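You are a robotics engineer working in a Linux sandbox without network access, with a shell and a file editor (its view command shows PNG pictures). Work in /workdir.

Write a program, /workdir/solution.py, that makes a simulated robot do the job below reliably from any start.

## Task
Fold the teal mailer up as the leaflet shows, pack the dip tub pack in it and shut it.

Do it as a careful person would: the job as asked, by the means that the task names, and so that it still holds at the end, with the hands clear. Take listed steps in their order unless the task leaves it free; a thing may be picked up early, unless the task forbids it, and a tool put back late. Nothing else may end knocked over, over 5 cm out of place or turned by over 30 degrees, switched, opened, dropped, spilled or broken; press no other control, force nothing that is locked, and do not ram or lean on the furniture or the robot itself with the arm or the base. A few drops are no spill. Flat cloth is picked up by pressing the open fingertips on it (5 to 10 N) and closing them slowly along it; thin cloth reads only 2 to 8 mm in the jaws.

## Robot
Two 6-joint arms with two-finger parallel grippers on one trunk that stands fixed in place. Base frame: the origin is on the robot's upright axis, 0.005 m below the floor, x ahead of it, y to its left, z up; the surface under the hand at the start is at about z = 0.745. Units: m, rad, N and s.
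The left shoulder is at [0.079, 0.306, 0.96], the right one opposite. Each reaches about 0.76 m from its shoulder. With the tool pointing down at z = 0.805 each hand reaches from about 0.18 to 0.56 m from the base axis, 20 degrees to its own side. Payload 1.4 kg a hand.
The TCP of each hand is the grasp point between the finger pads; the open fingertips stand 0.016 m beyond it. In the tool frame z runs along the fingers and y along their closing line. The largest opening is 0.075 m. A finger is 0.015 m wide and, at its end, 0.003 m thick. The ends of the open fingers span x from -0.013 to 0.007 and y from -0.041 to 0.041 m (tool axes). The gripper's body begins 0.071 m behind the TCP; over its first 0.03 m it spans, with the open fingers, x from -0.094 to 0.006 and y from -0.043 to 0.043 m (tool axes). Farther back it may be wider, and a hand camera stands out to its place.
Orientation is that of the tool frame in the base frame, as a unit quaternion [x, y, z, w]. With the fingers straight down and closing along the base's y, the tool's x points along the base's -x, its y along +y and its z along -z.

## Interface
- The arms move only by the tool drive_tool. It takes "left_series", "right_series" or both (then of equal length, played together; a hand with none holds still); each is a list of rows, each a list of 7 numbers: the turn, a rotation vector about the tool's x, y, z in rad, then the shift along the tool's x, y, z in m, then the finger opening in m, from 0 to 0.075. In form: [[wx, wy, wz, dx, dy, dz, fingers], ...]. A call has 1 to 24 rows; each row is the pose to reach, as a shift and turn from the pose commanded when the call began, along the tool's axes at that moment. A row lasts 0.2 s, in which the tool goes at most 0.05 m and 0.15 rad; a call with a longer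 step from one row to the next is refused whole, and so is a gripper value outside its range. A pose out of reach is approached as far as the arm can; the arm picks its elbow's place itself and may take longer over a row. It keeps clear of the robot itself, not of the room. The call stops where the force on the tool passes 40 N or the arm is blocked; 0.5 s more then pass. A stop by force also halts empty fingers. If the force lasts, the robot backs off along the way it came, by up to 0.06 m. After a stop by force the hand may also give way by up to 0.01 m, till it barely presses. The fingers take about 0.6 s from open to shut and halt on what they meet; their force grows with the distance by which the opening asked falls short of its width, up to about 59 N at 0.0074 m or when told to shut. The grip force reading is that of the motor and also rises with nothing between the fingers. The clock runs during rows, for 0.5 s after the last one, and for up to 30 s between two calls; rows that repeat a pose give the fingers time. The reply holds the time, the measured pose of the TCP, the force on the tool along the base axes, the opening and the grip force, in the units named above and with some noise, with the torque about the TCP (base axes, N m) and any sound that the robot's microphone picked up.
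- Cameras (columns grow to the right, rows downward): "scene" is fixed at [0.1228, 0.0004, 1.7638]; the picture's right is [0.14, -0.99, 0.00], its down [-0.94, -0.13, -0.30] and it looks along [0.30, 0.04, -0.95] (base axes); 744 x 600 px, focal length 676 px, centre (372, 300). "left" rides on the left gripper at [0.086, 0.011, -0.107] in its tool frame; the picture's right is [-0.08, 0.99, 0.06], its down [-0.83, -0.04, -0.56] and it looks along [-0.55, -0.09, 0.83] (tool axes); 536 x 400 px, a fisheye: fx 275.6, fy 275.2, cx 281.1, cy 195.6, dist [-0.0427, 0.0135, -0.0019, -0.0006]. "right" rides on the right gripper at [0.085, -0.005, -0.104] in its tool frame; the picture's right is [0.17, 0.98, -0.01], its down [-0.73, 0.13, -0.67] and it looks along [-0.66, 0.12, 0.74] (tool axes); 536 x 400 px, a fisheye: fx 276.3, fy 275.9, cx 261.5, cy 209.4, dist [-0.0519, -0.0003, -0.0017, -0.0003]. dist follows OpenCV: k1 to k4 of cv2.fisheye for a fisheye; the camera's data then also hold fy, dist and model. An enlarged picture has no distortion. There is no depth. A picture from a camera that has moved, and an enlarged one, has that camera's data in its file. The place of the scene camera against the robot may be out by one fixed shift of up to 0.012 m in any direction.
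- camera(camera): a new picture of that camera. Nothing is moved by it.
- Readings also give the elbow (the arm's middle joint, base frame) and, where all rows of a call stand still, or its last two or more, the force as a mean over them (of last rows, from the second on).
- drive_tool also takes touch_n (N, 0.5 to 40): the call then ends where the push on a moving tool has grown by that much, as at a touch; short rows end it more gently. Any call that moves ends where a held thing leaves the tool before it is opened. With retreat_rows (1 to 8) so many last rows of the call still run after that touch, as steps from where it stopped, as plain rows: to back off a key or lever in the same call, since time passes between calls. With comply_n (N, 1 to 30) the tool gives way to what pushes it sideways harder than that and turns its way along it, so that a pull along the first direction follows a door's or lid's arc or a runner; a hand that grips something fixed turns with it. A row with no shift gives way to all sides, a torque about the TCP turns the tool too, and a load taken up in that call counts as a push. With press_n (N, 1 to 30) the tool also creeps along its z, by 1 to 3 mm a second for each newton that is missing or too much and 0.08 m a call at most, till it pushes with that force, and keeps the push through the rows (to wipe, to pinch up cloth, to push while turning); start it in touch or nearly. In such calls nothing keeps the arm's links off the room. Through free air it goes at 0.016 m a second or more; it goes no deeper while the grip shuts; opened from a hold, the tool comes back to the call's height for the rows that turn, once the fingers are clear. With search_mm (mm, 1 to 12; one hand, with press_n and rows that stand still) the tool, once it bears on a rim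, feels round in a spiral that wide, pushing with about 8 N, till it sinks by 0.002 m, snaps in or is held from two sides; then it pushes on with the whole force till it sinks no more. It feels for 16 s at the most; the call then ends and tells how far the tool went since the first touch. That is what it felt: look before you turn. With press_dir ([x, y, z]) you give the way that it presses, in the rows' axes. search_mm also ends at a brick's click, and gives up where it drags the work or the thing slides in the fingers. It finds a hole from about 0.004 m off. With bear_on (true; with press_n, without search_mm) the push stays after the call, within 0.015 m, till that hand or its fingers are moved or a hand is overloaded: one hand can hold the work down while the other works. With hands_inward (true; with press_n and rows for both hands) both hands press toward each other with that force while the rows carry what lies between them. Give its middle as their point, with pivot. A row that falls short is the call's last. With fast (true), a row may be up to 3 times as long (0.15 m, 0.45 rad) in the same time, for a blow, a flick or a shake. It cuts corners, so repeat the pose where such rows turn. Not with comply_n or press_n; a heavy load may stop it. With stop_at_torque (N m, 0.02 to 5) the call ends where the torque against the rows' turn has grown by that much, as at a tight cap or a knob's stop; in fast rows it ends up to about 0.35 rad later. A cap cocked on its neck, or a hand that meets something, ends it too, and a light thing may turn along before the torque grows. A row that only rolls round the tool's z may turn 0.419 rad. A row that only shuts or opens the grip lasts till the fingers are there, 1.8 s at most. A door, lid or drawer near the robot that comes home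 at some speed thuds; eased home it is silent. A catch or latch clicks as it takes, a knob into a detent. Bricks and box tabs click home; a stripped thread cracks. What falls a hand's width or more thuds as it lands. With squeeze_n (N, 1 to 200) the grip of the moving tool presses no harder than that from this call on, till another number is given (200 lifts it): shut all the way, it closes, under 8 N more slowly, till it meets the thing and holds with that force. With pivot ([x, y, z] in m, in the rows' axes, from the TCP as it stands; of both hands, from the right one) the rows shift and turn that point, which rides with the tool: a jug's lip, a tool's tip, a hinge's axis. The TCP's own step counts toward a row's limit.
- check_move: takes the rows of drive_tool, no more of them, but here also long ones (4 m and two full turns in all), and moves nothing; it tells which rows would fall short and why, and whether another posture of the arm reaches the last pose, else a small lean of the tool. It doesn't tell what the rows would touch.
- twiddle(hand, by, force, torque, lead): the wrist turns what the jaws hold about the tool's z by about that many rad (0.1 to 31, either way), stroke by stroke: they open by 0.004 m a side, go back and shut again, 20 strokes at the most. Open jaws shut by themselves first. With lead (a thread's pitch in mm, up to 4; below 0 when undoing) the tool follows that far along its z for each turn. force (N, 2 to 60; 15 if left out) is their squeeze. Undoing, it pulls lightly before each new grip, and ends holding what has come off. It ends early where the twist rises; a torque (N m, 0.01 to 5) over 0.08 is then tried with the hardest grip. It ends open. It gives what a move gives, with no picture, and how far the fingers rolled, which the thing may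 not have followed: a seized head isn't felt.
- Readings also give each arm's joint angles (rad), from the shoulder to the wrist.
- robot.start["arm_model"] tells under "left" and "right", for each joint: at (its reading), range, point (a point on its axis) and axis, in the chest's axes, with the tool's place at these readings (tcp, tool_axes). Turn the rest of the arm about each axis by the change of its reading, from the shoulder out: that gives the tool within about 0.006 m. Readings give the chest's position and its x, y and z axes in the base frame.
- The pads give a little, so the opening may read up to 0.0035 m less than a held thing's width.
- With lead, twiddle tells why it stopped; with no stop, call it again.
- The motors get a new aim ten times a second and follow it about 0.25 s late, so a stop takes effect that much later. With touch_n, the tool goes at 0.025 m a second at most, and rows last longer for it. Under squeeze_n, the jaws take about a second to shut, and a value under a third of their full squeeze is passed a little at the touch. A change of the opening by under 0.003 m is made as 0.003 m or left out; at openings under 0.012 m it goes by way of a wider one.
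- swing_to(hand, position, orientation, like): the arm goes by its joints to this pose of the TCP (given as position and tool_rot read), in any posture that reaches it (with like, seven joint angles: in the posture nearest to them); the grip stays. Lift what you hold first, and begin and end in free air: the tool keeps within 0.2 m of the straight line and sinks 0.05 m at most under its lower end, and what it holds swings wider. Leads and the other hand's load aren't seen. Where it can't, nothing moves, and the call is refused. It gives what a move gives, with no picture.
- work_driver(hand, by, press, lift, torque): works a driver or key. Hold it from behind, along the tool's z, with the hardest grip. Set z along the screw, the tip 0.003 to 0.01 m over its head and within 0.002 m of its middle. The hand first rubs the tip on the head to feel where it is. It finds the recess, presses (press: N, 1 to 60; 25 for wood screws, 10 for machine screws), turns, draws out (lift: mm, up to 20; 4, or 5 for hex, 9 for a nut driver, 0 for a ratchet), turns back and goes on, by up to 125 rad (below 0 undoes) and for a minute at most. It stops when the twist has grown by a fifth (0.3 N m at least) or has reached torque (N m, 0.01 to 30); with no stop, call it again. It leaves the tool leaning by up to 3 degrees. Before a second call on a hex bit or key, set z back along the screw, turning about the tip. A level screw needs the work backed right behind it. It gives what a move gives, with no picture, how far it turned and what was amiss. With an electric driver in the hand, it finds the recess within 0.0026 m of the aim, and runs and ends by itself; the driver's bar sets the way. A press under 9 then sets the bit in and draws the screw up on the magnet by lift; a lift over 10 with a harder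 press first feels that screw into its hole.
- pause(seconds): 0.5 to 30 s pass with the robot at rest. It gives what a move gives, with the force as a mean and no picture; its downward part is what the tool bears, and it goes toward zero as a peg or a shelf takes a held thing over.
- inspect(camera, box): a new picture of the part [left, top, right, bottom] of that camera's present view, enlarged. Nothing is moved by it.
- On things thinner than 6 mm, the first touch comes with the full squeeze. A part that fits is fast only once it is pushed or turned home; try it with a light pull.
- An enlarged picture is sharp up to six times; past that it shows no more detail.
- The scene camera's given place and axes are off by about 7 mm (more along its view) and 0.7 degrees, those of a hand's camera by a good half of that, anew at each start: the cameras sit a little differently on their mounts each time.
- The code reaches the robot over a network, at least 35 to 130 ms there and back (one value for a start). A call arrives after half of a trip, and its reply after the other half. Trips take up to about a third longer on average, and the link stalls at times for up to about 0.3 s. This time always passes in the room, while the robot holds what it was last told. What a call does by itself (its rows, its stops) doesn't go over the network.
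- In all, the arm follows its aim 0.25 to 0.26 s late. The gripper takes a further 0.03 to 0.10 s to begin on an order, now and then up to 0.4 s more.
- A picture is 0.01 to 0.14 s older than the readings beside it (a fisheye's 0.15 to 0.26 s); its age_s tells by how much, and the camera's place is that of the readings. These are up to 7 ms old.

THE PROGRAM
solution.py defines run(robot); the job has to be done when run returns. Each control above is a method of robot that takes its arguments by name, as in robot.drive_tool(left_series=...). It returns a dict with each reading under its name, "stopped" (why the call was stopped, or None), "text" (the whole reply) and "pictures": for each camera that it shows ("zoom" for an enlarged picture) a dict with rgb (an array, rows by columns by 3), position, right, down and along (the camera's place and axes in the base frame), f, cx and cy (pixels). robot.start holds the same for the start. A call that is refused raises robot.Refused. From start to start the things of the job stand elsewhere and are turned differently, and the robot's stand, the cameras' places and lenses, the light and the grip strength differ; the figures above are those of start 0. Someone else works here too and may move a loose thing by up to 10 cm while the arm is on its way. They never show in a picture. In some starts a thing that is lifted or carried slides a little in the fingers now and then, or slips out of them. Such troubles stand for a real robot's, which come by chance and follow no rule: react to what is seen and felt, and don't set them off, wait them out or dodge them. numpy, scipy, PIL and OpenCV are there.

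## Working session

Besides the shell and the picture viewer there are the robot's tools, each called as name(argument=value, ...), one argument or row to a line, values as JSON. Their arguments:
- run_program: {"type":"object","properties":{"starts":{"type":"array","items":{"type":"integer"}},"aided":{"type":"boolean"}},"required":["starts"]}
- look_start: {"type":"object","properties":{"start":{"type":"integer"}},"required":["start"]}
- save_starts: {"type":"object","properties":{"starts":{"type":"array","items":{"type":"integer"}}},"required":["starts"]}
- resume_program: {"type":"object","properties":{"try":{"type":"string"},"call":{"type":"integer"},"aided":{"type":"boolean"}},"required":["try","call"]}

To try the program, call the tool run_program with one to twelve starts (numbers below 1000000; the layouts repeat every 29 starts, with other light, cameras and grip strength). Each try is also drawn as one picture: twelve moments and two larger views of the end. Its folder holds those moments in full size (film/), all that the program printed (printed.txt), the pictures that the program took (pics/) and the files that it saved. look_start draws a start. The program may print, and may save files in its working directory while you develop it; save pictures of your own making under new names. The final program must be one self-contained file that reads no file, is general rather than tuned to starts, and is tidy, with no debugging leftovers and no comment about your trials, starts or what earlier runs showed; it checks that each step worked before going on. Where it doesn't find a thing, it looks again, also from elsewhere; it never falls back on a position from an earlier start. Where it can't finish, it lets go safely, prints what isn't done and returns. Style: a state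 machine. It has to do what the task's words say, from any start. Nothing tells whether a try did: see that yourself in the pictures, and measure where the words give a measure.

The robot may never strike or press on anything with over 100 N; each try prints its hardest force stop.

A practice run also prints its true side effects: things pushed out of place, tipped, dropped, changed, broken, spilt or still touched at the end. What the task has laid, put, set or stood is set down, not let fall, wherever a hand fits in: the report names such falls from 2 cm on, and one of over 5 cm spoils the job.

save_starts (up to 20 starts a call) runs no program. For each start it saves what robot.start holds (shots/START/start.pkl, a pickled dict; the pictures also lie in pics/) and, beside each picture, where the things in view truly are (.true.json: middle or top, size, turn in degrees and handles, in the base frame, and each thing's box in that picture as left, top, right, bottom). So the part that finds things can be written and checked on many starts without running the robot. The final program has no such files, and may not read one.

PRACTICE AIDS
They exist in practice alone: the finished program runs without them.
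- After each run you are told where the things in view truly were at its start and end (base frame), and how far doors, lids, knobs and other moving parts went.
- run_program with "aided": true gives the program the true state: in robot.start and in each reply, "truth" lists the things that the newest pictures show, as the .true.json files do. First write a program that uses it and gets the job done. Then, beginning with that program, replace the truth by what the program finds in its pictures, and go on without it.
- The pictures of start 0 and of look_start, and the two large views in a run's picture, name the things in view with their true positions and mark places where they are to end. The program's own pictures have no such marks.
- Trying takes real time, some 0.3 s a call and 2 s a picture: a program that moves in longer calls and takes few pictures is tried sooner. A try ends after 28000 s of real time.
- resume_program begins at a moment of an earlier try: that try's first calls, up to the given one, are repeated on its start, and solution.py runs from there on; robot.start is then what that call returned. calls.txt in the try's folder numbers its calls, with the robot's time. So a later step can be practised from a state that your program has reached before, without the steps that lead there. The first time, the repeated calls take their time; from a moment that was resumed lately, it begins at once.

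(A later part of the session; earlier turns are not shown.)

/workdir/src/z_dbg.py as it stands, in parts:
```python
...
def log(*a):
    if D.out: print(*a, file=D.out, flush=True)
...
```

run_program(
  starts=[1,24,11],
  aided=true,
)

```text
start 1: the program ran to its end; ended at 453 s after 327 calls; force stops 0; side effects: tub mailer is still touched; tub mailer right side is still touched; tub mailer right inner is still touched; tub mailer left front ear is still touched; tub mailer lid is still touched; tub mailer left back ear is still touched; picture: runs/081_start1/film.png
truly, at the start (base frame, m): teal mailer middle [0.304, 0.076, 0.737], turned -93.0 degrees; dip tub pack middle [0.604, -0.197, 0.756], turned 151.0 degrees; teal mailer inside top [0.308, 0.076, 0.738], turned -93.0 degrees; teal mailer left outer wall middle [0.311, 0.199, 0.737], turned to -0.0 degrees (shut 90.0, open 0.0); teal mailer left front ear middle [0.234, 0.195, 0.737], turned to -0.0 degrees (shut 90.0, open 0.0); teal mailer left wall top middle [0.313, 0.229, 0.737], turned to 0.0 degrees (shut 90.0, open 0.0); teal mailer left back ear middle [0.387, 0.187, 0.737], turned to 0.0 degrees (shut 90.0, open 0.0); teal mailer left inner wall middle [0.314, 0.259, 0.737], turned to 0.0 degrees (shut 90.0, open 0.0); teal mailer front wall middle [0.227, 0.08, 0.737], turned to -0.0 degrees (shut 90.0, open 0.0); teal mailer back wall middle [0.382, 0.072, 0.737], turned to -0.0 degrees (shut 90.0, open 0.0); teal mailer left lid wing middle [0.465, 0.171, 0.737], turned to 0.0 degrees (shut 90.0, open 0.0); teal mailer lid middle [0.459, 0.068, 0.737], turned to -0.0 degrees (shut 90.0, open 0.0); teal mailer right outer wall middle [0.298, -0.047, 0.737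], turned to -0.0 degrees (shut 90.0, open 0.0); teal mailer right front ear middle [0.221, -0.035, 0.737], turned to -0.0 degrees (shut 90.0, open 0.0); teal mailer right back ear middle [0.375, -0.043, 0.737], turned to 0.0 degrees (shut 90.0, open 0.0); teal mailer right wall top middle [0.296, -0.077, 0.737], turned to 0.0 degrees (shut 90.0, open 0.0)
truly, at the end (base frame, m): teal mailer middle [0.382, 0.011, 0.737], turned -94.0 degrees; dip tub pack middle [0.552, -0.212, 0.756], turned -180.0 degrees; teal mailer inside top [0.385, 0.01, 0.738], turned -94.0 degrees; teal mailer right outer wall middle [0.376, -0.085, 0.764], turned to 90.4 degrees (shut 90.0, open 0.0); teal mailer right inner wall middle [0.376, -0.079, 0.767], turned to 115.8 degrees (shut 90.0, open 0.0); teal mailer right back ear middle [0.409, -0.084, 0.766], turned to 90.0 degrees (shut 90.0, open 0.0); teal mailer left front ear middle [0.357, 0.1, 0.764], turned to 102.6 degrees (shut 90.0, open 0.0); teal mailer right front ear middle [0.346, -0.08, 0.764], turned to 90.0 degrees (shut 90.0, open 0.0); teal mailer right wall top middle [0.376, -0.081, 0.793], turned to 63.9 degrees (shut 90.0, open 0.0); teal mailer left back ear middle [0.421, 0.105, 0.766], turned to 78.6 degrees (shut 90.0, open 0.0); teal mailer left outer wall middle [0.39, 0.131, 0.748], turned to 22.9 degrees (shut 90.0, open 0.0); teal mailer left wall top middle [0.391, 0.159, 0.759], turned to 1.3 degrees (shut 90.0, open 0.0); teal mailer front wall middle [0.329, 0.014, 0.764], turned to 86.5 degrees (shut 90.0, open 0.0); teal mailer back wall middle [0.437, 0.007, 0.764], turned to 81.2 degrees (shut 90.0, open 0.0); teal mailer left lid wing middle [0.458, 0.11, 0.839], turned to 1.0 degrees (shut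 90.0, open 0.0); teal mailer left inner wall middle [0.393, 0.186, 0.772], turned to 1.3 degrees (shut 90.0, open 0.0)
truly, parts that move: teal mailer left outer wall turns from 90 (shut) to 0 (open) degrees: -0 at the start, -0 to 53.1 on the way, 22.9 at the end; teal mailer left front ear turns from 90 (shut) to 0 (open) degrees: -0 at the start, -0 to 162.1 on the way, 102.6 at the end; teal mailer left wall top turns from 90 (shut) to 0 (open) degrees: 0 at the start, 0 to 8 on the way, 1.3 at the end; teal mailer left back ear turns from 90 (shut) to 0 (open) degrees: 0 at the start, 0 to 135.6 on the way, 78.6 at the end; teal mailer left inner wall turns from 90 (shut) to 0 (open) degrees: 0 at the start, 0 to 6.9 on the way, 1.3 at the end; teal mailer front wall turns from 90 (shut) to 0 (open) degrees: -0 at the start, -3.4 to 110.1 on the way, 86.5 at the end; teal mailer back wall turns from 90 (shut) to 0 (open) degrees: -0 at the start, -0 to 129.7 on the way, 81.2 at the end; teal mailer left lid wing turns from 90 (shut) to 0 (open) degrees: 0 at the start, 0 to 1 on the way, 1 at the end
roll_side right: the tabs of the right wall did not click
HALT failed roll_side_right

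start 24: the program ran to its end; ended at 236 s after 154 calls; force stops 0; side effects: none; picture: runs/081_start24/film.png
truly, at the start (base frame, m): teal mailer middle [0.44, 0.063, 0.739], turned -103.0 degrees; dip tub pack middle [0.388, -0.281, 0.758], turned 33.0 degrees; teal mailer inside top [0.445, 0.062, 0.74], turned -103.0 degrees; teal mailer right inner wall middle [0.397, -0.129, 0.739], turned to 0.0 degrees (shut 90.0, open 0.0); teal mailer right wall top middle [0.404, -0.098, 0.739], turned to 0.0 degrees (shut 90.0, open 0.0); teal mailer right outer wall middle [0.411, -0.066, 0.739], turned to -0.0 degrees (shut 90.0, open 0.0); teal mailer right front ear middle [0.329, -0.04, 0.739], turned to -0.0 degrees (shut 90.0, open 0.0); teal mailer right back ear middle [0.496, -0.078, 0.739], turned to 0.0 degrees (shut 90.0, open 0.0); teal mailer right lid wing middle [0.584, -0.085, 0.739], turned to 0.0 degrees (shut 90.0, open 0.0); teal mailer front wall middle [0.356, 0.082, 0.739], turned to 0.0 degrees (shut 90.0, open 0.0); teal mailer back wall middle [0.525, 0.044, 0.739], turned to -0.0 degrees (shut 90.0, open 0.0); teal mailer left inner wall middle [0.484, 0.255, 0.739], turned to 0.0 degrees (shut 90.0, open 0.0); teal mailer left front ear middle [0.385, 0.204, 0.739], turned to -0.0 degrees (shut 90.0, open 0.0); teal mailer left wall top middle [0.477, 0.224, 0.739], turned to 0.0 degrees (shut 90.0, open 0.0); teal mailer lid middle [0.608, 0.025, 0.739], turned to -0.0 degrees (shut 90.0, open 0.0); teal mailer left outer wall middle [0.47, 0.193, 0.739], turned to -0.0 degrees (shut 90.0, open 0.0)
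truly, at the end (base frame, m): teal mailer middle [0.484, 0.142, 0.779], turned -99.0 degrees; dip tub pack middle [0.601, -0.217, 0.758], turned 14.0 degrees; teal mailer inside top [0.489, 0.142, 0.777], turned -99.0 degrees; teal mailer left front ear middle [0.443, 0.276, 0.838], turned to 0.0 degrees (shut 90.0, open 0.0); teal mailer left inner wall middle [0.515, 0.337, 0.78], turned to 0.3 degrees (shut 90.0, open 0.0); teal mailer left wall top middle [0.51, 0.306, 0.78], turned to 0.5 degrees (shut 90.0, open 0.0); teal mailer left outer wall middle [0.505, 0.274, 0.779], turned to 0.5 degrees (shut 90.0, open 0.0); teal mailer front wall middle [0.423, 0.152, 0.839], turned to 1.4 degrees (shut 90.0, open 0.0); teal mailer left back ear middle [0.572, 0.256, 0.739], turned to 0.8 degrees (shut 90.0, open 0.0); teal mailer right inner wall middle [0.456, -0.052, 0.78], turned to 1.2 degrees (shut 90.0, open 0.0); teal mailer right wall top middle [0.46, -0.021, 0.779], turned to 1.1 degrees (shut 90.0, open 0.0); teal mailer right front ear middle [0.405, 0.028, 0.838], turned to 0.0 degrees (shut 90.0, open 0.0); teal mailer back wall middle [0.555, 0.132, 0.739], turned to 43.0 degrees (shut 90.0, open 0.0); teal mailer left lid wing middle [0.657, 0.231, 0.739], turned to 1.3 degrees (shut 90.0, open 0.0); teal mailer right outer wall middle [0.465, 0.011, 0.779], turned to 0.2 degrees (shut 90.0, open 0.0); teal mailer right back ear middle [0.534, 0.008, 0.739], turned to 0.0 degrees (shut 90.0, open 0.0)
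truly, parts that move: teal mailer right inner wall turns from 90 (shut) to 0 (open) degrees: 0 at the start, 0 to 11 on the way, 1.2 at the end; teal mailer right wall top turns from 90 (shut) to 0 (open) degrees: 0 at the start, 0 to 10.3 on the way, 1.1 at the end; teal mailer right outer wall turns from 90 (shut) to 0 (open) degrees: -0 at the start, -0 to 6.7 on the way, 0.2 at the end; teal mailer right front ear turns from 90 (shut) to 0 (open) degrees: -0 at the start, -0 to -0 on the way, 0 at the end; teal mailer right back ear turns from 90 (shut) to 0 (open) degrees: 0 at the start, 0 to 0 on the way, 0 at the end; teal mailer right lid wing turns from 90 (shut) to 0 (open) degrees: 0 at the start, 0 to 0 on the way, 0 at the end; teal mailer front wall turns from 90 (shut) to 0 (open) degrees: 0 at the start, -2.1 to 1.8 on the way, 1.4 at the end; teal mailer back wall turns from 90 (shut) to 0 (open) degrees: -0 at the start, -0 to 96.5 on the way, 43 at the end
fold_back: the mailer does not look as expected
HALT failed fold_back

start 11: the program ran to its end; ended at 483 s after 337 calls; force stops 0; side effects: tub mailer left front ear is still touched; tub mailer left back ear is still touched; tub mailer right inner is still touched; picture: runs/081_start11/film.png
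truly, at the start (base frame, m): teal mailer middle [0.269, 0.107, 0.732], turned -89.0 degrees; dip tub pack middle [0.363, -0.185, 0.751], turned 174.0 degrees; teal mailer inside top [0.273, 0.107, 0.734], turned -89.0 degrees; teal mailer right inner wall middle [0.274, -0.097, 0.732], turned to 0.0 degrees (shut 90.0, open 0.0); teal mailer right wall top middle [0.273, -0.062, 0.732], turned to 0.0 degrees (shut 90.0, open 0.0); teal mailer right outer wall middle [0.272, -0.027, 0.732], turned to -0.0 degrees (shut 90.0, open 0.0); teal mailer right back ear middle [0.358, -0.013, 0.732], turned to 0.0 degrees (shut 90.0, open 0.0); teal mailer back wall middle [0.356, 0.109, 0.732], turned to -0.0 degrees (shut 90.0, open 0.0); teal mailer left back ear middle [0.351, 0.232, 0.732], turned to 0.0 degrees (shut 90.0, open 0.0); teal mailer left outer wall middle [0.265, 0.241, 0.732], turned to -0.0 degrees (shut 90.0, open 0.0); teal mailer right front ear middle [0.186, -0.017, 0.732], turned to -0.0 degrees (shut 90.0, open 0.0); teal mailer front wall middle [0.181, 0.105, 0.732], turned to -0.0 degrees (shut 90.0, open 0.0); teal mailer right lid wing middle [0.445, -0.002, 0.732], turned to 0.0 degrees (shut 90.0, open 0.0); teal mailer left wall top middle [0.264, 0.276, 0.732], turned to 0.0 degrees (shut 90.0, open 0.0); teal mailer lid middle [0.442, 0.111, 0.732], turned to -0.0 degrees (shut 90.0, open 0.0); teal mailer left front ear middle [0.18, 0.227, 0.732], turned to -0.0 degrees (shut 90.0, open 0.0)
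truly, at the end (base frame, m): teal mailer middle [0.4, 0.043, 0.732], turned -91.0 degrees; dip tub pack middle [0.571, -0.213, 0.751], turned -165.0 degrees; teal mailer inside top [0.405, 0.043, 0.734], turned -91.0 degrees; teal mailer right outer wall middle [0.398, -0.059, 0.764], turned to 89.3 degrees (shut 90.0, open 0.0); teal mailer right front ear middle [0.363, -0.051, 0.765], turned to 96.8 degrees (shut 90.0, open 0.0); teal mailer right wall top middle [0.398, -0.059, 0.8], turned to 4.8 degrees (shut 90.0, open 0.0); teal mailer left front ear middle [0.363, 0.128, 0.765], turned to 125.6 degrees (shut 90.0, open 0.0); teal mailer right back ear middle [0.436, -0.056, 0.767], turned to 89.8 degrees (shut 90.0, open 0.0); teal mailer front wall middle [0.341, 0.044, 0.764], turned to 83.1 degrees (shut 90.0, open 0.0); teal mailer left back ear middle [0.441, 0.142, 0.767], turned to 85.4 degrees (shut 90.0, open 0.0); teal mailer back wall middle [0.462, 0.041, 0.764], turned to 78.1 degrees (shut 90.0, open 0.0); teal mailer right inner wall middle [0.398, -0.055, 0.835], turned to 2.7 degrees (shut 90.0, open 0.0); teal mailer left outer wall middle [0.404, 0.174, 0.744], turned to 21.6 degrees (shut 90.0, open 0.0); teal mailer lid middle [0.48, 0.041, 0.848], turned to -0.2 degrees (shut 90.0, open 0.0); teal mailer left wall top middle [0.405, 0.207, 0.757], turned to 1.0 degrees (shut 90.0, open 0.0); teal mailer right lid wing middle [0.477, -0.073, 0.848], turned to 0.2 degrees (shut 90.0, open 0.0)
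truly, parts that move: teal mailer right inner wall turns from 90 (shut) to 0 (open) degrees: 0 at the start, 0 to 12.3 on the way, 2.7 at the end; teal mailer right wall top turns from 90 (shut) to 0 (open) degrees: 0 at the start, 0 to 11 on the way, 4.8 at the end; teal mailer right outer wall turns from 90 (shut) to 0 (open) degrees: -0 at the start, -0 to 91.6 on the way, 89.3 at the end; teal mailer right back ear turns from 90 (shut) to 0 (open) degrees: 0 at the start, 0 to 151.3 on the way, 89.8 at the end; teal mailer back wall turns from 90 (shut) to 0 (open) degrees: -0 at the start, -0 to 132.7 on the way, 78.1 at the end; teal mailer left back ear turns from 90 (shut) to 0 (open) degrees: 0 at the start, 0 to 144.2 on the way, 85.4 at the end; teal mailer left outer wall turns from 90 (shut) to 0 (open) degrees: -0 at the start, -0.1 to 53.3 on the way, 21.6 at the end; teal mailer right front ear turns from 90 (shut) to 0 (open) degrees: -0 at the start, -0 to 162.5 on the way, 96.8 at the end
roll_side right: the right hand has no side wall
HALT failed roll_side_right
```

```bash
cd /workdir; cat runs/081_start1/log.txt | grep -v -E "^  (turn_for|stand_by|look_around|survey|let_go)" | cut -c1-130
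```

```text
STATE take_stock call 0 t=0 real=0
  LOOK1 take_stock:1471 ok 276/276 [346 54 -94] d[-9 -19 4] dyaw-1  0s
  PACK scene [592 -219 151] [604 -197 756 151 0]
STATE survey call 4 t=3 real=5
  LOOK2 calibrate:801 ok 331/333 [355 70 -94] d[0 -3 -1] dyaw-1  0s
  LOOK3 calibrate:801 ok 410/410 [356 72 -93] d[1 -1 0] dyaw-0  0s
  LOOK4 calibrate:801 ok 355/366 [354 72 -93] d[-1 -1 -2] dyaw-0  0s
  LOOK5 calibrate:801 ok 297/305 [355 72 -93] d[0 -2 -3] dyaw-0  0s
  LOOK6 calibrate:801 ok 423/428 [354 72 -93] d[-1 -2 -4] dyaw0  0s
  LOOK7 look_around:966 ok 276/276 [354 72 -93] d[-1 -2 -3] dyaw-0  0s
  PACK scene [603 -198 151] [604 -197 756 151 0]
STATE park_pack call 37 t=54 real=49
  take_pack:1286 r[255 309 97] e[-1 -5 -4] F[0 -1 9] g75.0 
  PACK right [603 -197 152] [604 -197 756 151 0]
  take_pack:1291 r[256 314 16] e[0 0 0] F[0 0 0] g75.0 
  pinch:875 r[256 315 15] e[1 1 -1] F[0 0 1] g41.6 
  park_pack:1308 r[257 314 30] e[1 1 -1] F[0 0 0] g41.6 
  park_pack:1309 r[276 267 30] e[0 0 -1] F[0 0 1] g41.6 
  set_pack_down:1296 r[277 262 15] e[1 -5 -1] F[0 1 -2] g41.6 
  set_pack_down:1297 r[276 268 93] e[1 2 2] F[0 0 0] g57.6 
  LOOK8 look_around:966 ok 276/276 [354 72 -93] d[-1 -2 -3] dyaw-0  0s
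  PACK scene [551 -213 0] [552 -212 756 -180 0]
STATE fold_back call 59 t=89 real=80
  ease_strip:1005 l[60 1 70] e[0 0 0] F[0 0 -1] r[222 0 71] e[-1 0 1] F[0 0 1] 
  ease_strip:1007 l[31 -2 13] e[1 -2 -1] F[-1 0 -2] r[221 -2 19] e[1 -2 -1] F[0 0 3] 
  LOOK9 ease_strip:1008 ok 458/490 [354 72 -93] d[-1 -1 -4] dyaw-0  0s
  ease_strip:1010 l[32 -2 3] e[2 -2 1] F[-2 1 -4] 
  ease_strip:1012 l[35 -1 2] e[3 1 -1] F[-1 0 -11] 
  ease_strip:1014 r[215 0 4] e[0 0 -1] F[0 0 2] 
  ease_strip:1015 r[213 -2 0] e[8 -2 3] F[-3 -1 -6] 
  ease_strip:1017 r[210 0 1] e[-3 1 1] F[-3 0 -1] 
  ease_strip:1023 r[207 -1 26] e[1 -1 -1] F[-3 0 1] Ro=8 Rt=6 Ri=5 
  ease_strip:1025 r[219 0 6] e[-1 0 0] F[0 0 0] Ro=1 Rt=1 Ri=1 
  pinch_strip:1035 r[215 0 5] e[0 0 -2] F[2 0 1] g17.0 
  pinch_strip:1036 r[197 -2 3] e[0 -2 1] F[-2 0 -2] g16.9 Ro=4 
  pinch_strip:1037 r[185 -2 10] e[3 -2 -4] F[-2 0 0] g17.0 Ro=7 Rt=3 
  pinch_strip:1038 r[182 1 15] e[1 1 0] F[-2 -1 -1] g2.1 m[306 75 737 -93 0] Ro=2 Rt=10 Ri=11 
  pinch:875 r[181 1 17] e[0 1 2] F[0 0 0] g2.1 
  pinch_strip:1041 l[302 -20 149] e[2 0 -2] F[-1 0 0] g50.0 
  hand_over:1057 r[236 94 232] e[0 0 -2] F[0 0 1] g2.1 m[416 14 940 -100 55] B=2 Ro=1 Rt=1 Ri=1 
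  LOOK10 hand_over:1061 ok 488/604 [444 1 -100] d[2 -3 -5] dyaw-0 lift[161 55 8]  5s
  hand_over:1064 l[261 -34 318] e[1 -1 2] F[0 1 -1] g50.0 
  hand_over:1065 l[54 -56 304] e[0 -2 0] F[0 0 0] g50.0 
  hand_over:1066 l[23 6 224] e[0 -2 5] F[0 2 -2] g50.0 m[418 11 940 -101 55] 
  pinch:875 l[23 7 223] e[0 -1 4] F[0 1 -1] g2.1 m[417 11 938 -101 55] F=-3 
  hand_over:1069 r[315 -10 171] e[-1 -1 1] F[0 0 0] g50.0 
  LOOK11 hand_over:1071 ok 432/477 [446 -1 -101] d[1 -1 -6] dyaw0 lift[158 54 8]  0s
  crease_back:1088 l[66 -71 142] e[-1 2 5] F[0 1 -3] g2.2 m[349 69 855 -114 55] B=22 lid=14 
  crease_back:1089 l[53 -21 80] e[-4 6 0] F[0 -1 -3] g2.2 m[378 53 788 -113 97] B=97 lid=1 
  crease_back:1091 l[58 -29 79] e[1 -2 0] F[0 0 -1] g75.0 m[394 47 787 -113 117] F=4 B=113 lid=4 
  crease_back:1092 l[48 12 39] e[3 -12 -3] F[0 1 -3] g75.0 m[413 41 777 -117 130] F=2 B=130 lid=1 
  crease_back:1094 l[68 -71 73] e[2 -5 -4] F[0 1 0] g75.0 m[392 64 787 -124 75] B=75 
  crease_back:1096 l[254 -51 219] e[1 -1 -1] F[0 0 0] g75.0 
  LOOK12 crease_back:1100 ok 699/728 [401 55 -123] d[0 -2 -5] dyaw1 lift[0 76 0] B:74/75  0s
STATE fold_front call 135 t=200 real=254
  fold_front:1116 l[69 7 171] e[-1 0 2] F[0 0 -1] g50.0 
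  fold_front:1117 l[51 20 116] e[1 -1 0] F[0 0 -1] g50.0 
  pinch:875 l[51 21 116] e[1 0 0] F[0 0 0] g2.1 
  fold_front:1119 l[-64 -4 100] e[-3 2 2] F[0 -1 1] g2.1 m[359 -18 779 -92 55] B=67 
  fold_front:1120 l[-48 -9 20] e[1 4 3] F[0 0 -2] g2.1 m[379 -2 738 -91 1] F=77 
  fold_front:1121 l[-41 1 17] e[2 6 0] F[0 0 -4] g2.1 m[383 -3 737 -91 0] F=110 
  fold_front:1123 l[-45 -12 18] e[2 -1 0] F[0 0 -11] g2.1 m[377 2 737 -91 0] F=90 
  LOOK13 fold_front:1127 ok 482/507 [427 0 -91] d[-1 -1 -4] dyaw-0 F:88/90 B:68/68  0s
STATE fold_ear_right_front call 155 t=225 real=295
  LOOK14 fold_ear:1148 ok 374/393 [426 -1 -91] d[-2 -2 -4] dyaw-0 F:89/90 B:68/68  1s
   CHECK right (row 6: the arm would meet the robot's body; short by 0.009 m and 0.0 rad; anoth
  fold_ear:1149 r[123 -67 31] e[-1 -1 -1] F[1 -1 1] 
  fold_ear:1150 r[59 -31 34] e[-2 -2 2] F[0 -1 0] m[379 3 737 -90 0] Rfe=162 
  fold_ear:1152 r[133 8 79] e[1 1 0] F[0 0 0] Rfe=97 
  LOOK15 fold_ear:1155 ok 383/408 [428 2 -90] d[-2 -2 -4] dyaw0 F:88/89 B:68/67  0s
STATE fold_ear_right_back call 173 t=251 real=343
  LOOK16 fold_ear:1148 ok 482/506 [428 2 -90] d[-2 -1 -4] dyaw0 F:88/89 B:68/67  0s
  fold_ear:1149 r[112 77 21] e[-2 -1 1] F[1 0 1] 
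  fold_ear:1150 r[67 26 17] e[1 -6 -3] F[-1 2 0] B=55 Rbe=136 
  fold_ear:1152 r[133 -5 79] e[0 2 0] F[1 -1 1] B=57 Rbe=80 
  LOOK17 fold_ear:1155 ok 494/516 [429 2 -90] d[-1 -1 -4] dyaw0 F:88/89 B:58/57  0s
STATE raise_strip_right call 190 t=278 real=396
  LOOK18 raise_strip:1163 ok 473/498 [429 2 -90] d[-1 -1 -4] dyaw0 F:88/89 B:58/57  0s
  raise_strip:1165 r[221 -25 5] e[-2 -5 -2] F[1 0 1] 
  raise_strip:1166 l[49 -53 53] e[0 1 0] F[0 0 1] g2.1 m[374 2 754 -91 19] F=70 
  raise_strip:1167 r[195 -22 6] e[0 -2 0] F[-1 1 0] 
  raise_strip:1168 l[49 -56 17] e[0 -2 -1] F[0 0 -12] g2.1 m[375 2 737 -90 0] F=90 Ro=9 Rt=4 Ri=4 
  raise_strip:1169 r[144 -20 78] e[2 0 -2] F[0 0 0] Ro=56 Rt=8 Ri=7 
  raise_strip:1170 r[207 -21 89] e[1 -1 0] F[0 0 0] Ro=25 Rt=1 Ri=1 
  LOOK19 raise_strip:1172 ok 457/492 [425 1 -90] d[-1 -1 -4] dyaw-0 F:89/90 B:59/58  0s
STATE fold_ear_left_front call 210 t=298 real=442
  LOOK20 hold_front:909 ok 542/569 [434 0 -92] d[-2 -1 -5] dyaw0 F:64/63 B:59/59  0s
  hold_front:911 r[56 -91 75] e[-1 -3 -1] F[0 1 -1] g40.0 
  hold_front:912 r[35 -63 21] e[0 -1 0] F[-1 1 -3] g40.0 
  pinch:875 r[34 -61 22] e[-1 0 0] F[0 0 0] g2.2 
  hold_front:914 r[34 -50 24] e[-1 1 -1] F[0 0 -11] g2.3 m[386 4 737 -92 0] F=89 
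  LOOK21 fold_ear:1148 ok 424/448 [436 2 -92] d[-1 -1 -4] dyaw0 F:89/89 B:60/60  0s
  fold_ear:1149 l[124 -66 30] e[0 0 -1] F[0 0 0] 
  fold_ear:1150 l[60 -33 30] e[-1 -4 -1] F[-1 -1 0] Lfe=162 
  fold_ear:1152 l[133 8 80] e[-1 1 2] F[0 0 0] Lfe=96 
  LOOK22 fold_ear:1155 ok 466/491 [436 2 -92] d[-1 -1 -4] dyaw0 F:89/89 B:60/60  1s
STATE fold_ear_left_back call 246 t=350 real=531
  LOOK23 fold_ear:1148 ok 505/522 [436 1 -92] d[0 -1 -4] dyaw0 F:89/89 B:60/60  0s
  fold_ear:1149 l[114 78 19] e[-1 0 -1] F[0 0 1] B=63 
  fold_ear:1150 l[65 27 18] e[-1 -4 -2] F[-1 2 -1] B=54 Lbe=136 
  fold_ear:1152 l[133 -6 78] e[0 0 0] F[0 0 1] B=57 Lbe=80 
  LOOK24 fold_ear:1155 ok 517/535 [436 2 -91] d[-1 -1 -4] dyaw1 F:89/89 B:58/57  0s
STATE raise_strip_left call 263 t=378 real=590
  LOOK25 raise_strip:1163 ok 497/523 [436 1 -91] d[-1 -1 -4] dyaw1 F:89/89 B:58/57  0s
  raise_strip:1165 l[223 -24 3] e[0 -4 -2] F[0 0 0] 
  raise_strip:1166 r[35 -52 59] e[-1 2 0] F[0 0 0] g2.3 m[383 3 754 -92 19] F=70 
  raise_strip:1167 l[196 -20 4] e[1 0 0] F[-1 0 0] 
  raise_strip:1168 r[35 -53 24] e[-1 -1 0] F[1 0 -11] g2.3 m[386 2 737 -92 0] F=89 Lo=7 Lt=4 Li=3 
  raise_strip:1169 l[145 -19 78] e[2 1 -1] F[-1 1 0] Lo=53 Lt=8 Li=7 
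  raise_strip:1170 l[208 -20 88] e[1 0 0] F[-1 0 0] Lo=23 Lt=1 Li=1 
  LOOK26 raise_strip:1172 ok 502/527 [436 0 -92] d[-1 -1 -4] dyaw0 F:89/89 B:59/58  0s
STATE roll_side_right call 283 t=398 real=639
  LOOK27 hold_ears:1191 ok 484/514 [436 0 -92] d[-1 -1 -4] dyaw0 F:89/89 B:59/58  0s
  hold_ears:1193 l[89 29 97] e[-1 -1 0] F[0 0 0] 
  hold_ears:1194 l[91 3 50] e[1 2 -2] F[0 -1 -4] B=78 Lbe=77 
  LOOK28 roll_side:1207 ok 573/606 [436 0 -92] d[-1 -1 -4] dyaw0 F:88/89 B:79/78  1s
  roll_side:1221 r[226 -23 13] e[-1 -3 -2] F[0 0 0] 
  roll_side:1222 r[97 -4 83] e[-2 -4 0] F[-1 1 -1] g30.1 m[382 5 738 -94 1] Lfe=101 Rbe=88 Ro=86 Rt=4 
  roll_side:1224 r[70 -4 70] e[1 -4 -1] F[-2 1 -3] g39.8 m[382 7 737 -94 0] Lbe=80 Rbe=93 Ro=91 Rt=51 Ri=13 
  roll_side:1228 r[65 8 43] e[-4 8 8] F[1 1 -4] g28.3 Ro=89 Rt=72 Ri=62 
  roll_side:1229 r[93 6 18] e[-4 6 4] F[0 -1 -1] g28.3 Rfe=92 Rbe=89 Rt=68 Ri=88 
   STOP stopped in row 4 (right hand): the held thing left the tool; the comma
   STOP stopped in row 1 (right hand): the held thing left the tool; the comma
  roll_side:1233 r[90 6 17] e[-7 5 4] F[1 -2 2] g9.8 m[382 11 737 -94 0] F=86 B=81 Lfe=103 Rfe=90 Rt=63 Ri=116 
  pinch:875 r[89 4 17] e[-8 4 3] F[1 0 0] g8.4 
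  roll_side:1235 r[91 6 17] e[-6 6 3] F[1 -2 2] g8.9 
  roll_side:1239 r[92 2 12] e[1 -3 -5] F[0 -1 -14] g9.2 
  roll_side:1239 r[92 1 3] e[0 -1 -9] F[1 -2 -16] g9.2 
  roll_side:1239 r[95 -3 -3] e[3 -4 -6] F[0 0 -26] g9.3 
PRINT roll_side right: the tabs of the right wall did not click
FAILED roll_side_right
PRINT HALT failed roll_side_right
```

```bash
cd /workdir
cat > lg.sh <<'E'
# lg.sh RUN "STARTS" regex
for s in $2; do echo "# $s"; grep -E "$3" /workdir/runs/$1_start$s/log.txt | grep -v -E "^  (turn_for|stand_by|look_around|survey|let_go)" | sed -E 's/^ +//; s/  [0-9]+s$//; s/dyaw-?0 //; s/^(LOOK[0-9]+) [a-z_]+:[0-9]+/\1/; s/^[a-z_]+:[0-9]*([0-9]{2}) /\1 /' | cut -c1-140; done
E
sh lg.sh 081 "24 11" "align|hand_over|crease_back|PRINT"; sh lg.sh 081 11 "fold_front|fold_ear:1150|hold_ears|roll_side:12[012]"
```

```text
# 24
STATE align call 58 t=90 real=81
84 l[129 1 70] e[-3 1 0] F[1 0 1] r[80 -2 71] e[1 -2 1] F[0 0 0] 
85 l[133 -4 10] e[1 -4 -5] F[0 0 2] r[80 -3 12] e[2 -3 -3] F[0 0 1] 
LOOK9 ok 468/491 [490 50 -103] d[-6 -1 -2] dyaw0
87 l[133 -2 2] e[0 -2 -1] F[0 0 -6] r[81 -2 3] e[3 -2 0] F[0 0 -6] 
88 l[135 -38 3] e[1 2 0] F[0 -2 -6] r[74 -5 4] e[1 -3 1] F[-3 0 -7] m[429 71 739 -96 0] 
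91 l[134 -40 72] e[0 -1 2] F[0 0 -1] r[71 2 72] e[-1 3 2] F[0 0 -1] 
57 r[247 59 258] e[-1 0 -1] F[1 -1 1] g2.0 m[495 11 963 -100 55] B=3 lid=2 Rt=2 Ri=2 
LOOK12 ok 562/633 [523 -3 -100] d[-2 -2 -3] lift[177 55 8]
64 l[265 -35 342] e[0 0 0] F[0 1 0] g49.7 
65 l[56 -59 332] e[-2 -2 -1] F[0 1 -1] g49.7 
66 l[28 4 250] e[3 -2 2] F[-1 2 -2] g49.7 m[500 7 962 -102 56] 
69 r[326 -80 170] e[0 0 0] F[0 0 0] g50.1 
LOOK13 ok 480/512 [526 -7 -100] d[-3 -1 -4] dyaw1 lift[174 55 9]
88 l[157 -109 164] e[-1 4 6] F[0 1 -3] g2.2 m[415 159 871 -100 54] B=21 lid=13 
89 l[157 -48 95] e[-1 8 -1] F[0 -1 -2] g2.2 m[449 150 797 -100 97] B=96 lid=1 
91 l[156 -65 97] e[-2 -9 1] F[0 1 0] g74.9 m[498 142 790 -99 62] F=2 B=61 
92 l[157 -20 78] e[-1 -29 25] F[0 6 -15] g75.0 m[508 139 794 -99 72] B=72 
94 l[159 -109 90] e[1 -5 -4] F[0 0 0] g74.8 m[484 142 779 -99 43] B=43 
96 l[342 -136 220] e[2 -3 0] F[-1 0 0] g74.8 
LOOK14 BAD 32/805 [421 155 -100] d[-67 14 15] dyaw-1 lift[0 85 0] B:85/43
PRINT fold_back: the mailer does not look as expected
PRINT HALT failed fold_back
# 11
STATE align call 59 t=88 real=80
84 l[130 -1 69] e[-3 -1 -1] F[1 0 2] r[78 0 69] e[-1 0 -1] F[0 0 1] 
85 l[135 -4 14] e[2 -4 -1] F[0 0 0] r[83 0 11] e[4 0 -4] F[0 0 1] 
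LOOK9 ok 430/453 [312 108 -89] d[-12 -1 1] dyaw0
87 l[134 -6 3] e[2 -5 0] F[0 1 -8] r[81 -3 3] e[1 -3 0] F[0 0 -6] 
88 l[102 37 3] e[7 -13 0] F[-3 3 -9] r[120 36 3] e[3 -1 0] F[1 2 -7] m[304 80 732 -90 0] 
91 l[95 54 71] e[-1 4 1] F[0 0 -1] r[113 38 71] e[-3 1 1] F[0 0 0] 
57 r[277 95 262] e[-1 0 0] F[1 -2 1] g1.9 m[428 7 958 -99 55] B=3 lid=3 Rt=1 Ri=1 
LOOK12 ok 592/676 [447 -6 -99] d[-11 -1 -2] lift[181 55 9]
64 l[265 -42 345] e[-1 -2 -1] F[0 0 0] g50.0 
65 l[57 -63 340] e[-1 -2 2] F[0 1 -1] g50.0 
66 l[27 -2 256] e[1 -4 3] F[-1 3 -2] g50.0 m[430 6 959 -100 56] 
69 r[307 -13 170] e[-2 1 0] F[1 0 0] g50.0 
LOOK13 ok 444/478 [448 -8 -100] d[-11 -1 0] lift[181 55 8]
88 l[68 -74 166] e[-3 3 6] F[0 2 -4] g2.2 m[364 62 865 -114 54] F=0 B=21 lid=13 
89 l[54 -15 98] e[-5 9 2] F[0 -1 -5] g2.2 m[393 49 787 -113 97] B=96 lid=1 
91 l[58 -24 96] e[0 0 1] F[0 0 -3] g74.7 m[409 42 786 -113 116] F=4 B=112 lid=4 
92 l[47 24 52] e[5 -15 -1] F[0 2 -4] g74.7 m[425 36 773 -114 133] F=-1 B=132 lid=0 
94 l[72 -74 90] e[3 -5 -3] F[0 0 -1] g74.7 m[387 58 786 -117 77] B=76 
96 l[257 -48 220] e[1 0 0] F[0 0 0] g74.7 
LOOK14 ok 703/740 [386 51 -117] d[-12 -1 0] lift[0 77 0] B:75/76
PRINT roll_side right: the right hand has no side wall
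PRINT HALT failed roll_side_right
# 11
STATE fold_front call 155 t=229 real=292
16 l[72 10 185] e[-2 0 -2] F[0 0 1] g49.6 
17 l[51 27 126] e[1 1 2] F[0 0 -1] g49.6 
19 l[-49 1 107] e[-3 0 2] F[0 0 1] g1.9 m[368 -19 778 -91 56] B=66 
20 l[-32 1 22] e[1 6 4] F[0 0 -2] g2.2 m[394 -2 734 -91 2] F=76 
21 l[-27 12 17] e[1 9 1] F[0 0 -5] g1.9 m[397 -3 732 -90 0] F=110 
23 l[-29 -4 18] e[2 -1 0] F[0 0 -12] g1.9 m[389 4 732 -91 0] F=90 
LOOK15 ok 498/518 [431 2 -91] d[-13 -1 0] F:89/90 B:66/66
50 r[64 -36 43] e[-2 -3 0] F[0 -1 1] m[391 4 732 -90 0] Rfe=162 
50 r[72 37 21] e[0 1 1] F[-1 1 0] m[389 3 732 -91 0] B=66 Rbe=150 
50 l[66 -39 41] e[-1 -6 -1] F[0 -1 1] Lfe=164 
50 l[73 30 15] e[1 -5 -5] F[-2 3 0] m[397 2 732 -91 0] B=55 Lbe=144 
LOOK29 ok 466/515 [439 -2 -92] d[-13 -1 1] F:90/90 B:57/58
93 l[92 35 107] e[-3 -1 0] F[1 0 1] 
94 l[97 2 59] e[2 1 -2] F[0 0 -5] B=81 Lbe=81 
LOOK30 ok 581/614 [439 -2 -92] d[-13 -1 1] F:89/90 B:81/81
21 r[253 -24 15] e[0 -4 -3] F[0 1 0] 
22 r[101 -3 94] e[-2 -3 -1] F[0 0 1] g29.6 m[394 2 732 -93 0] Lfe=100 Ro=88 Rt=4 Ri=3 
24 r[79 -1 81] e[5 -1 -1] F[-4 2 -5] g40.3 m[397 21 732 -92 0] F=87 Lfe=111 Lbe=86 Rbe=92 Ro=91 Rt=10 Ri=5 
28 r[89 -7 36] e[15 -7 -9] F[-1 1 -2] g30.0 m[398 27 732 -92 0] Lfe=114 Rt=6 
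29 r[113 -9 17] e[11 -9 -7] F[-1 0 0] g30.0 m[400 43 732 -91 0] F=83 B=78 Lfe=126 Rfe=103 Rbe=97 Ri=2 
```

```bash
cd /workdir && ls && wc -l src/*
```

```text
dev
ed.py
lg.sh
mk.py
old
pics
runs
shots
solution.py
src
start0
t
view
   74 src/a_base.py
  287 src/b_arm.py
  120 src/c_model.py
  337 src/d_see.py
  117 src/e_bench.py
  191 src/f_blank.py
  118 src/g_sides.py
   90 src/h_pack.py
   85 src/i_lid.py
   69 src/j_job.py
  104 src/z_dbg.py
 1592 total
```

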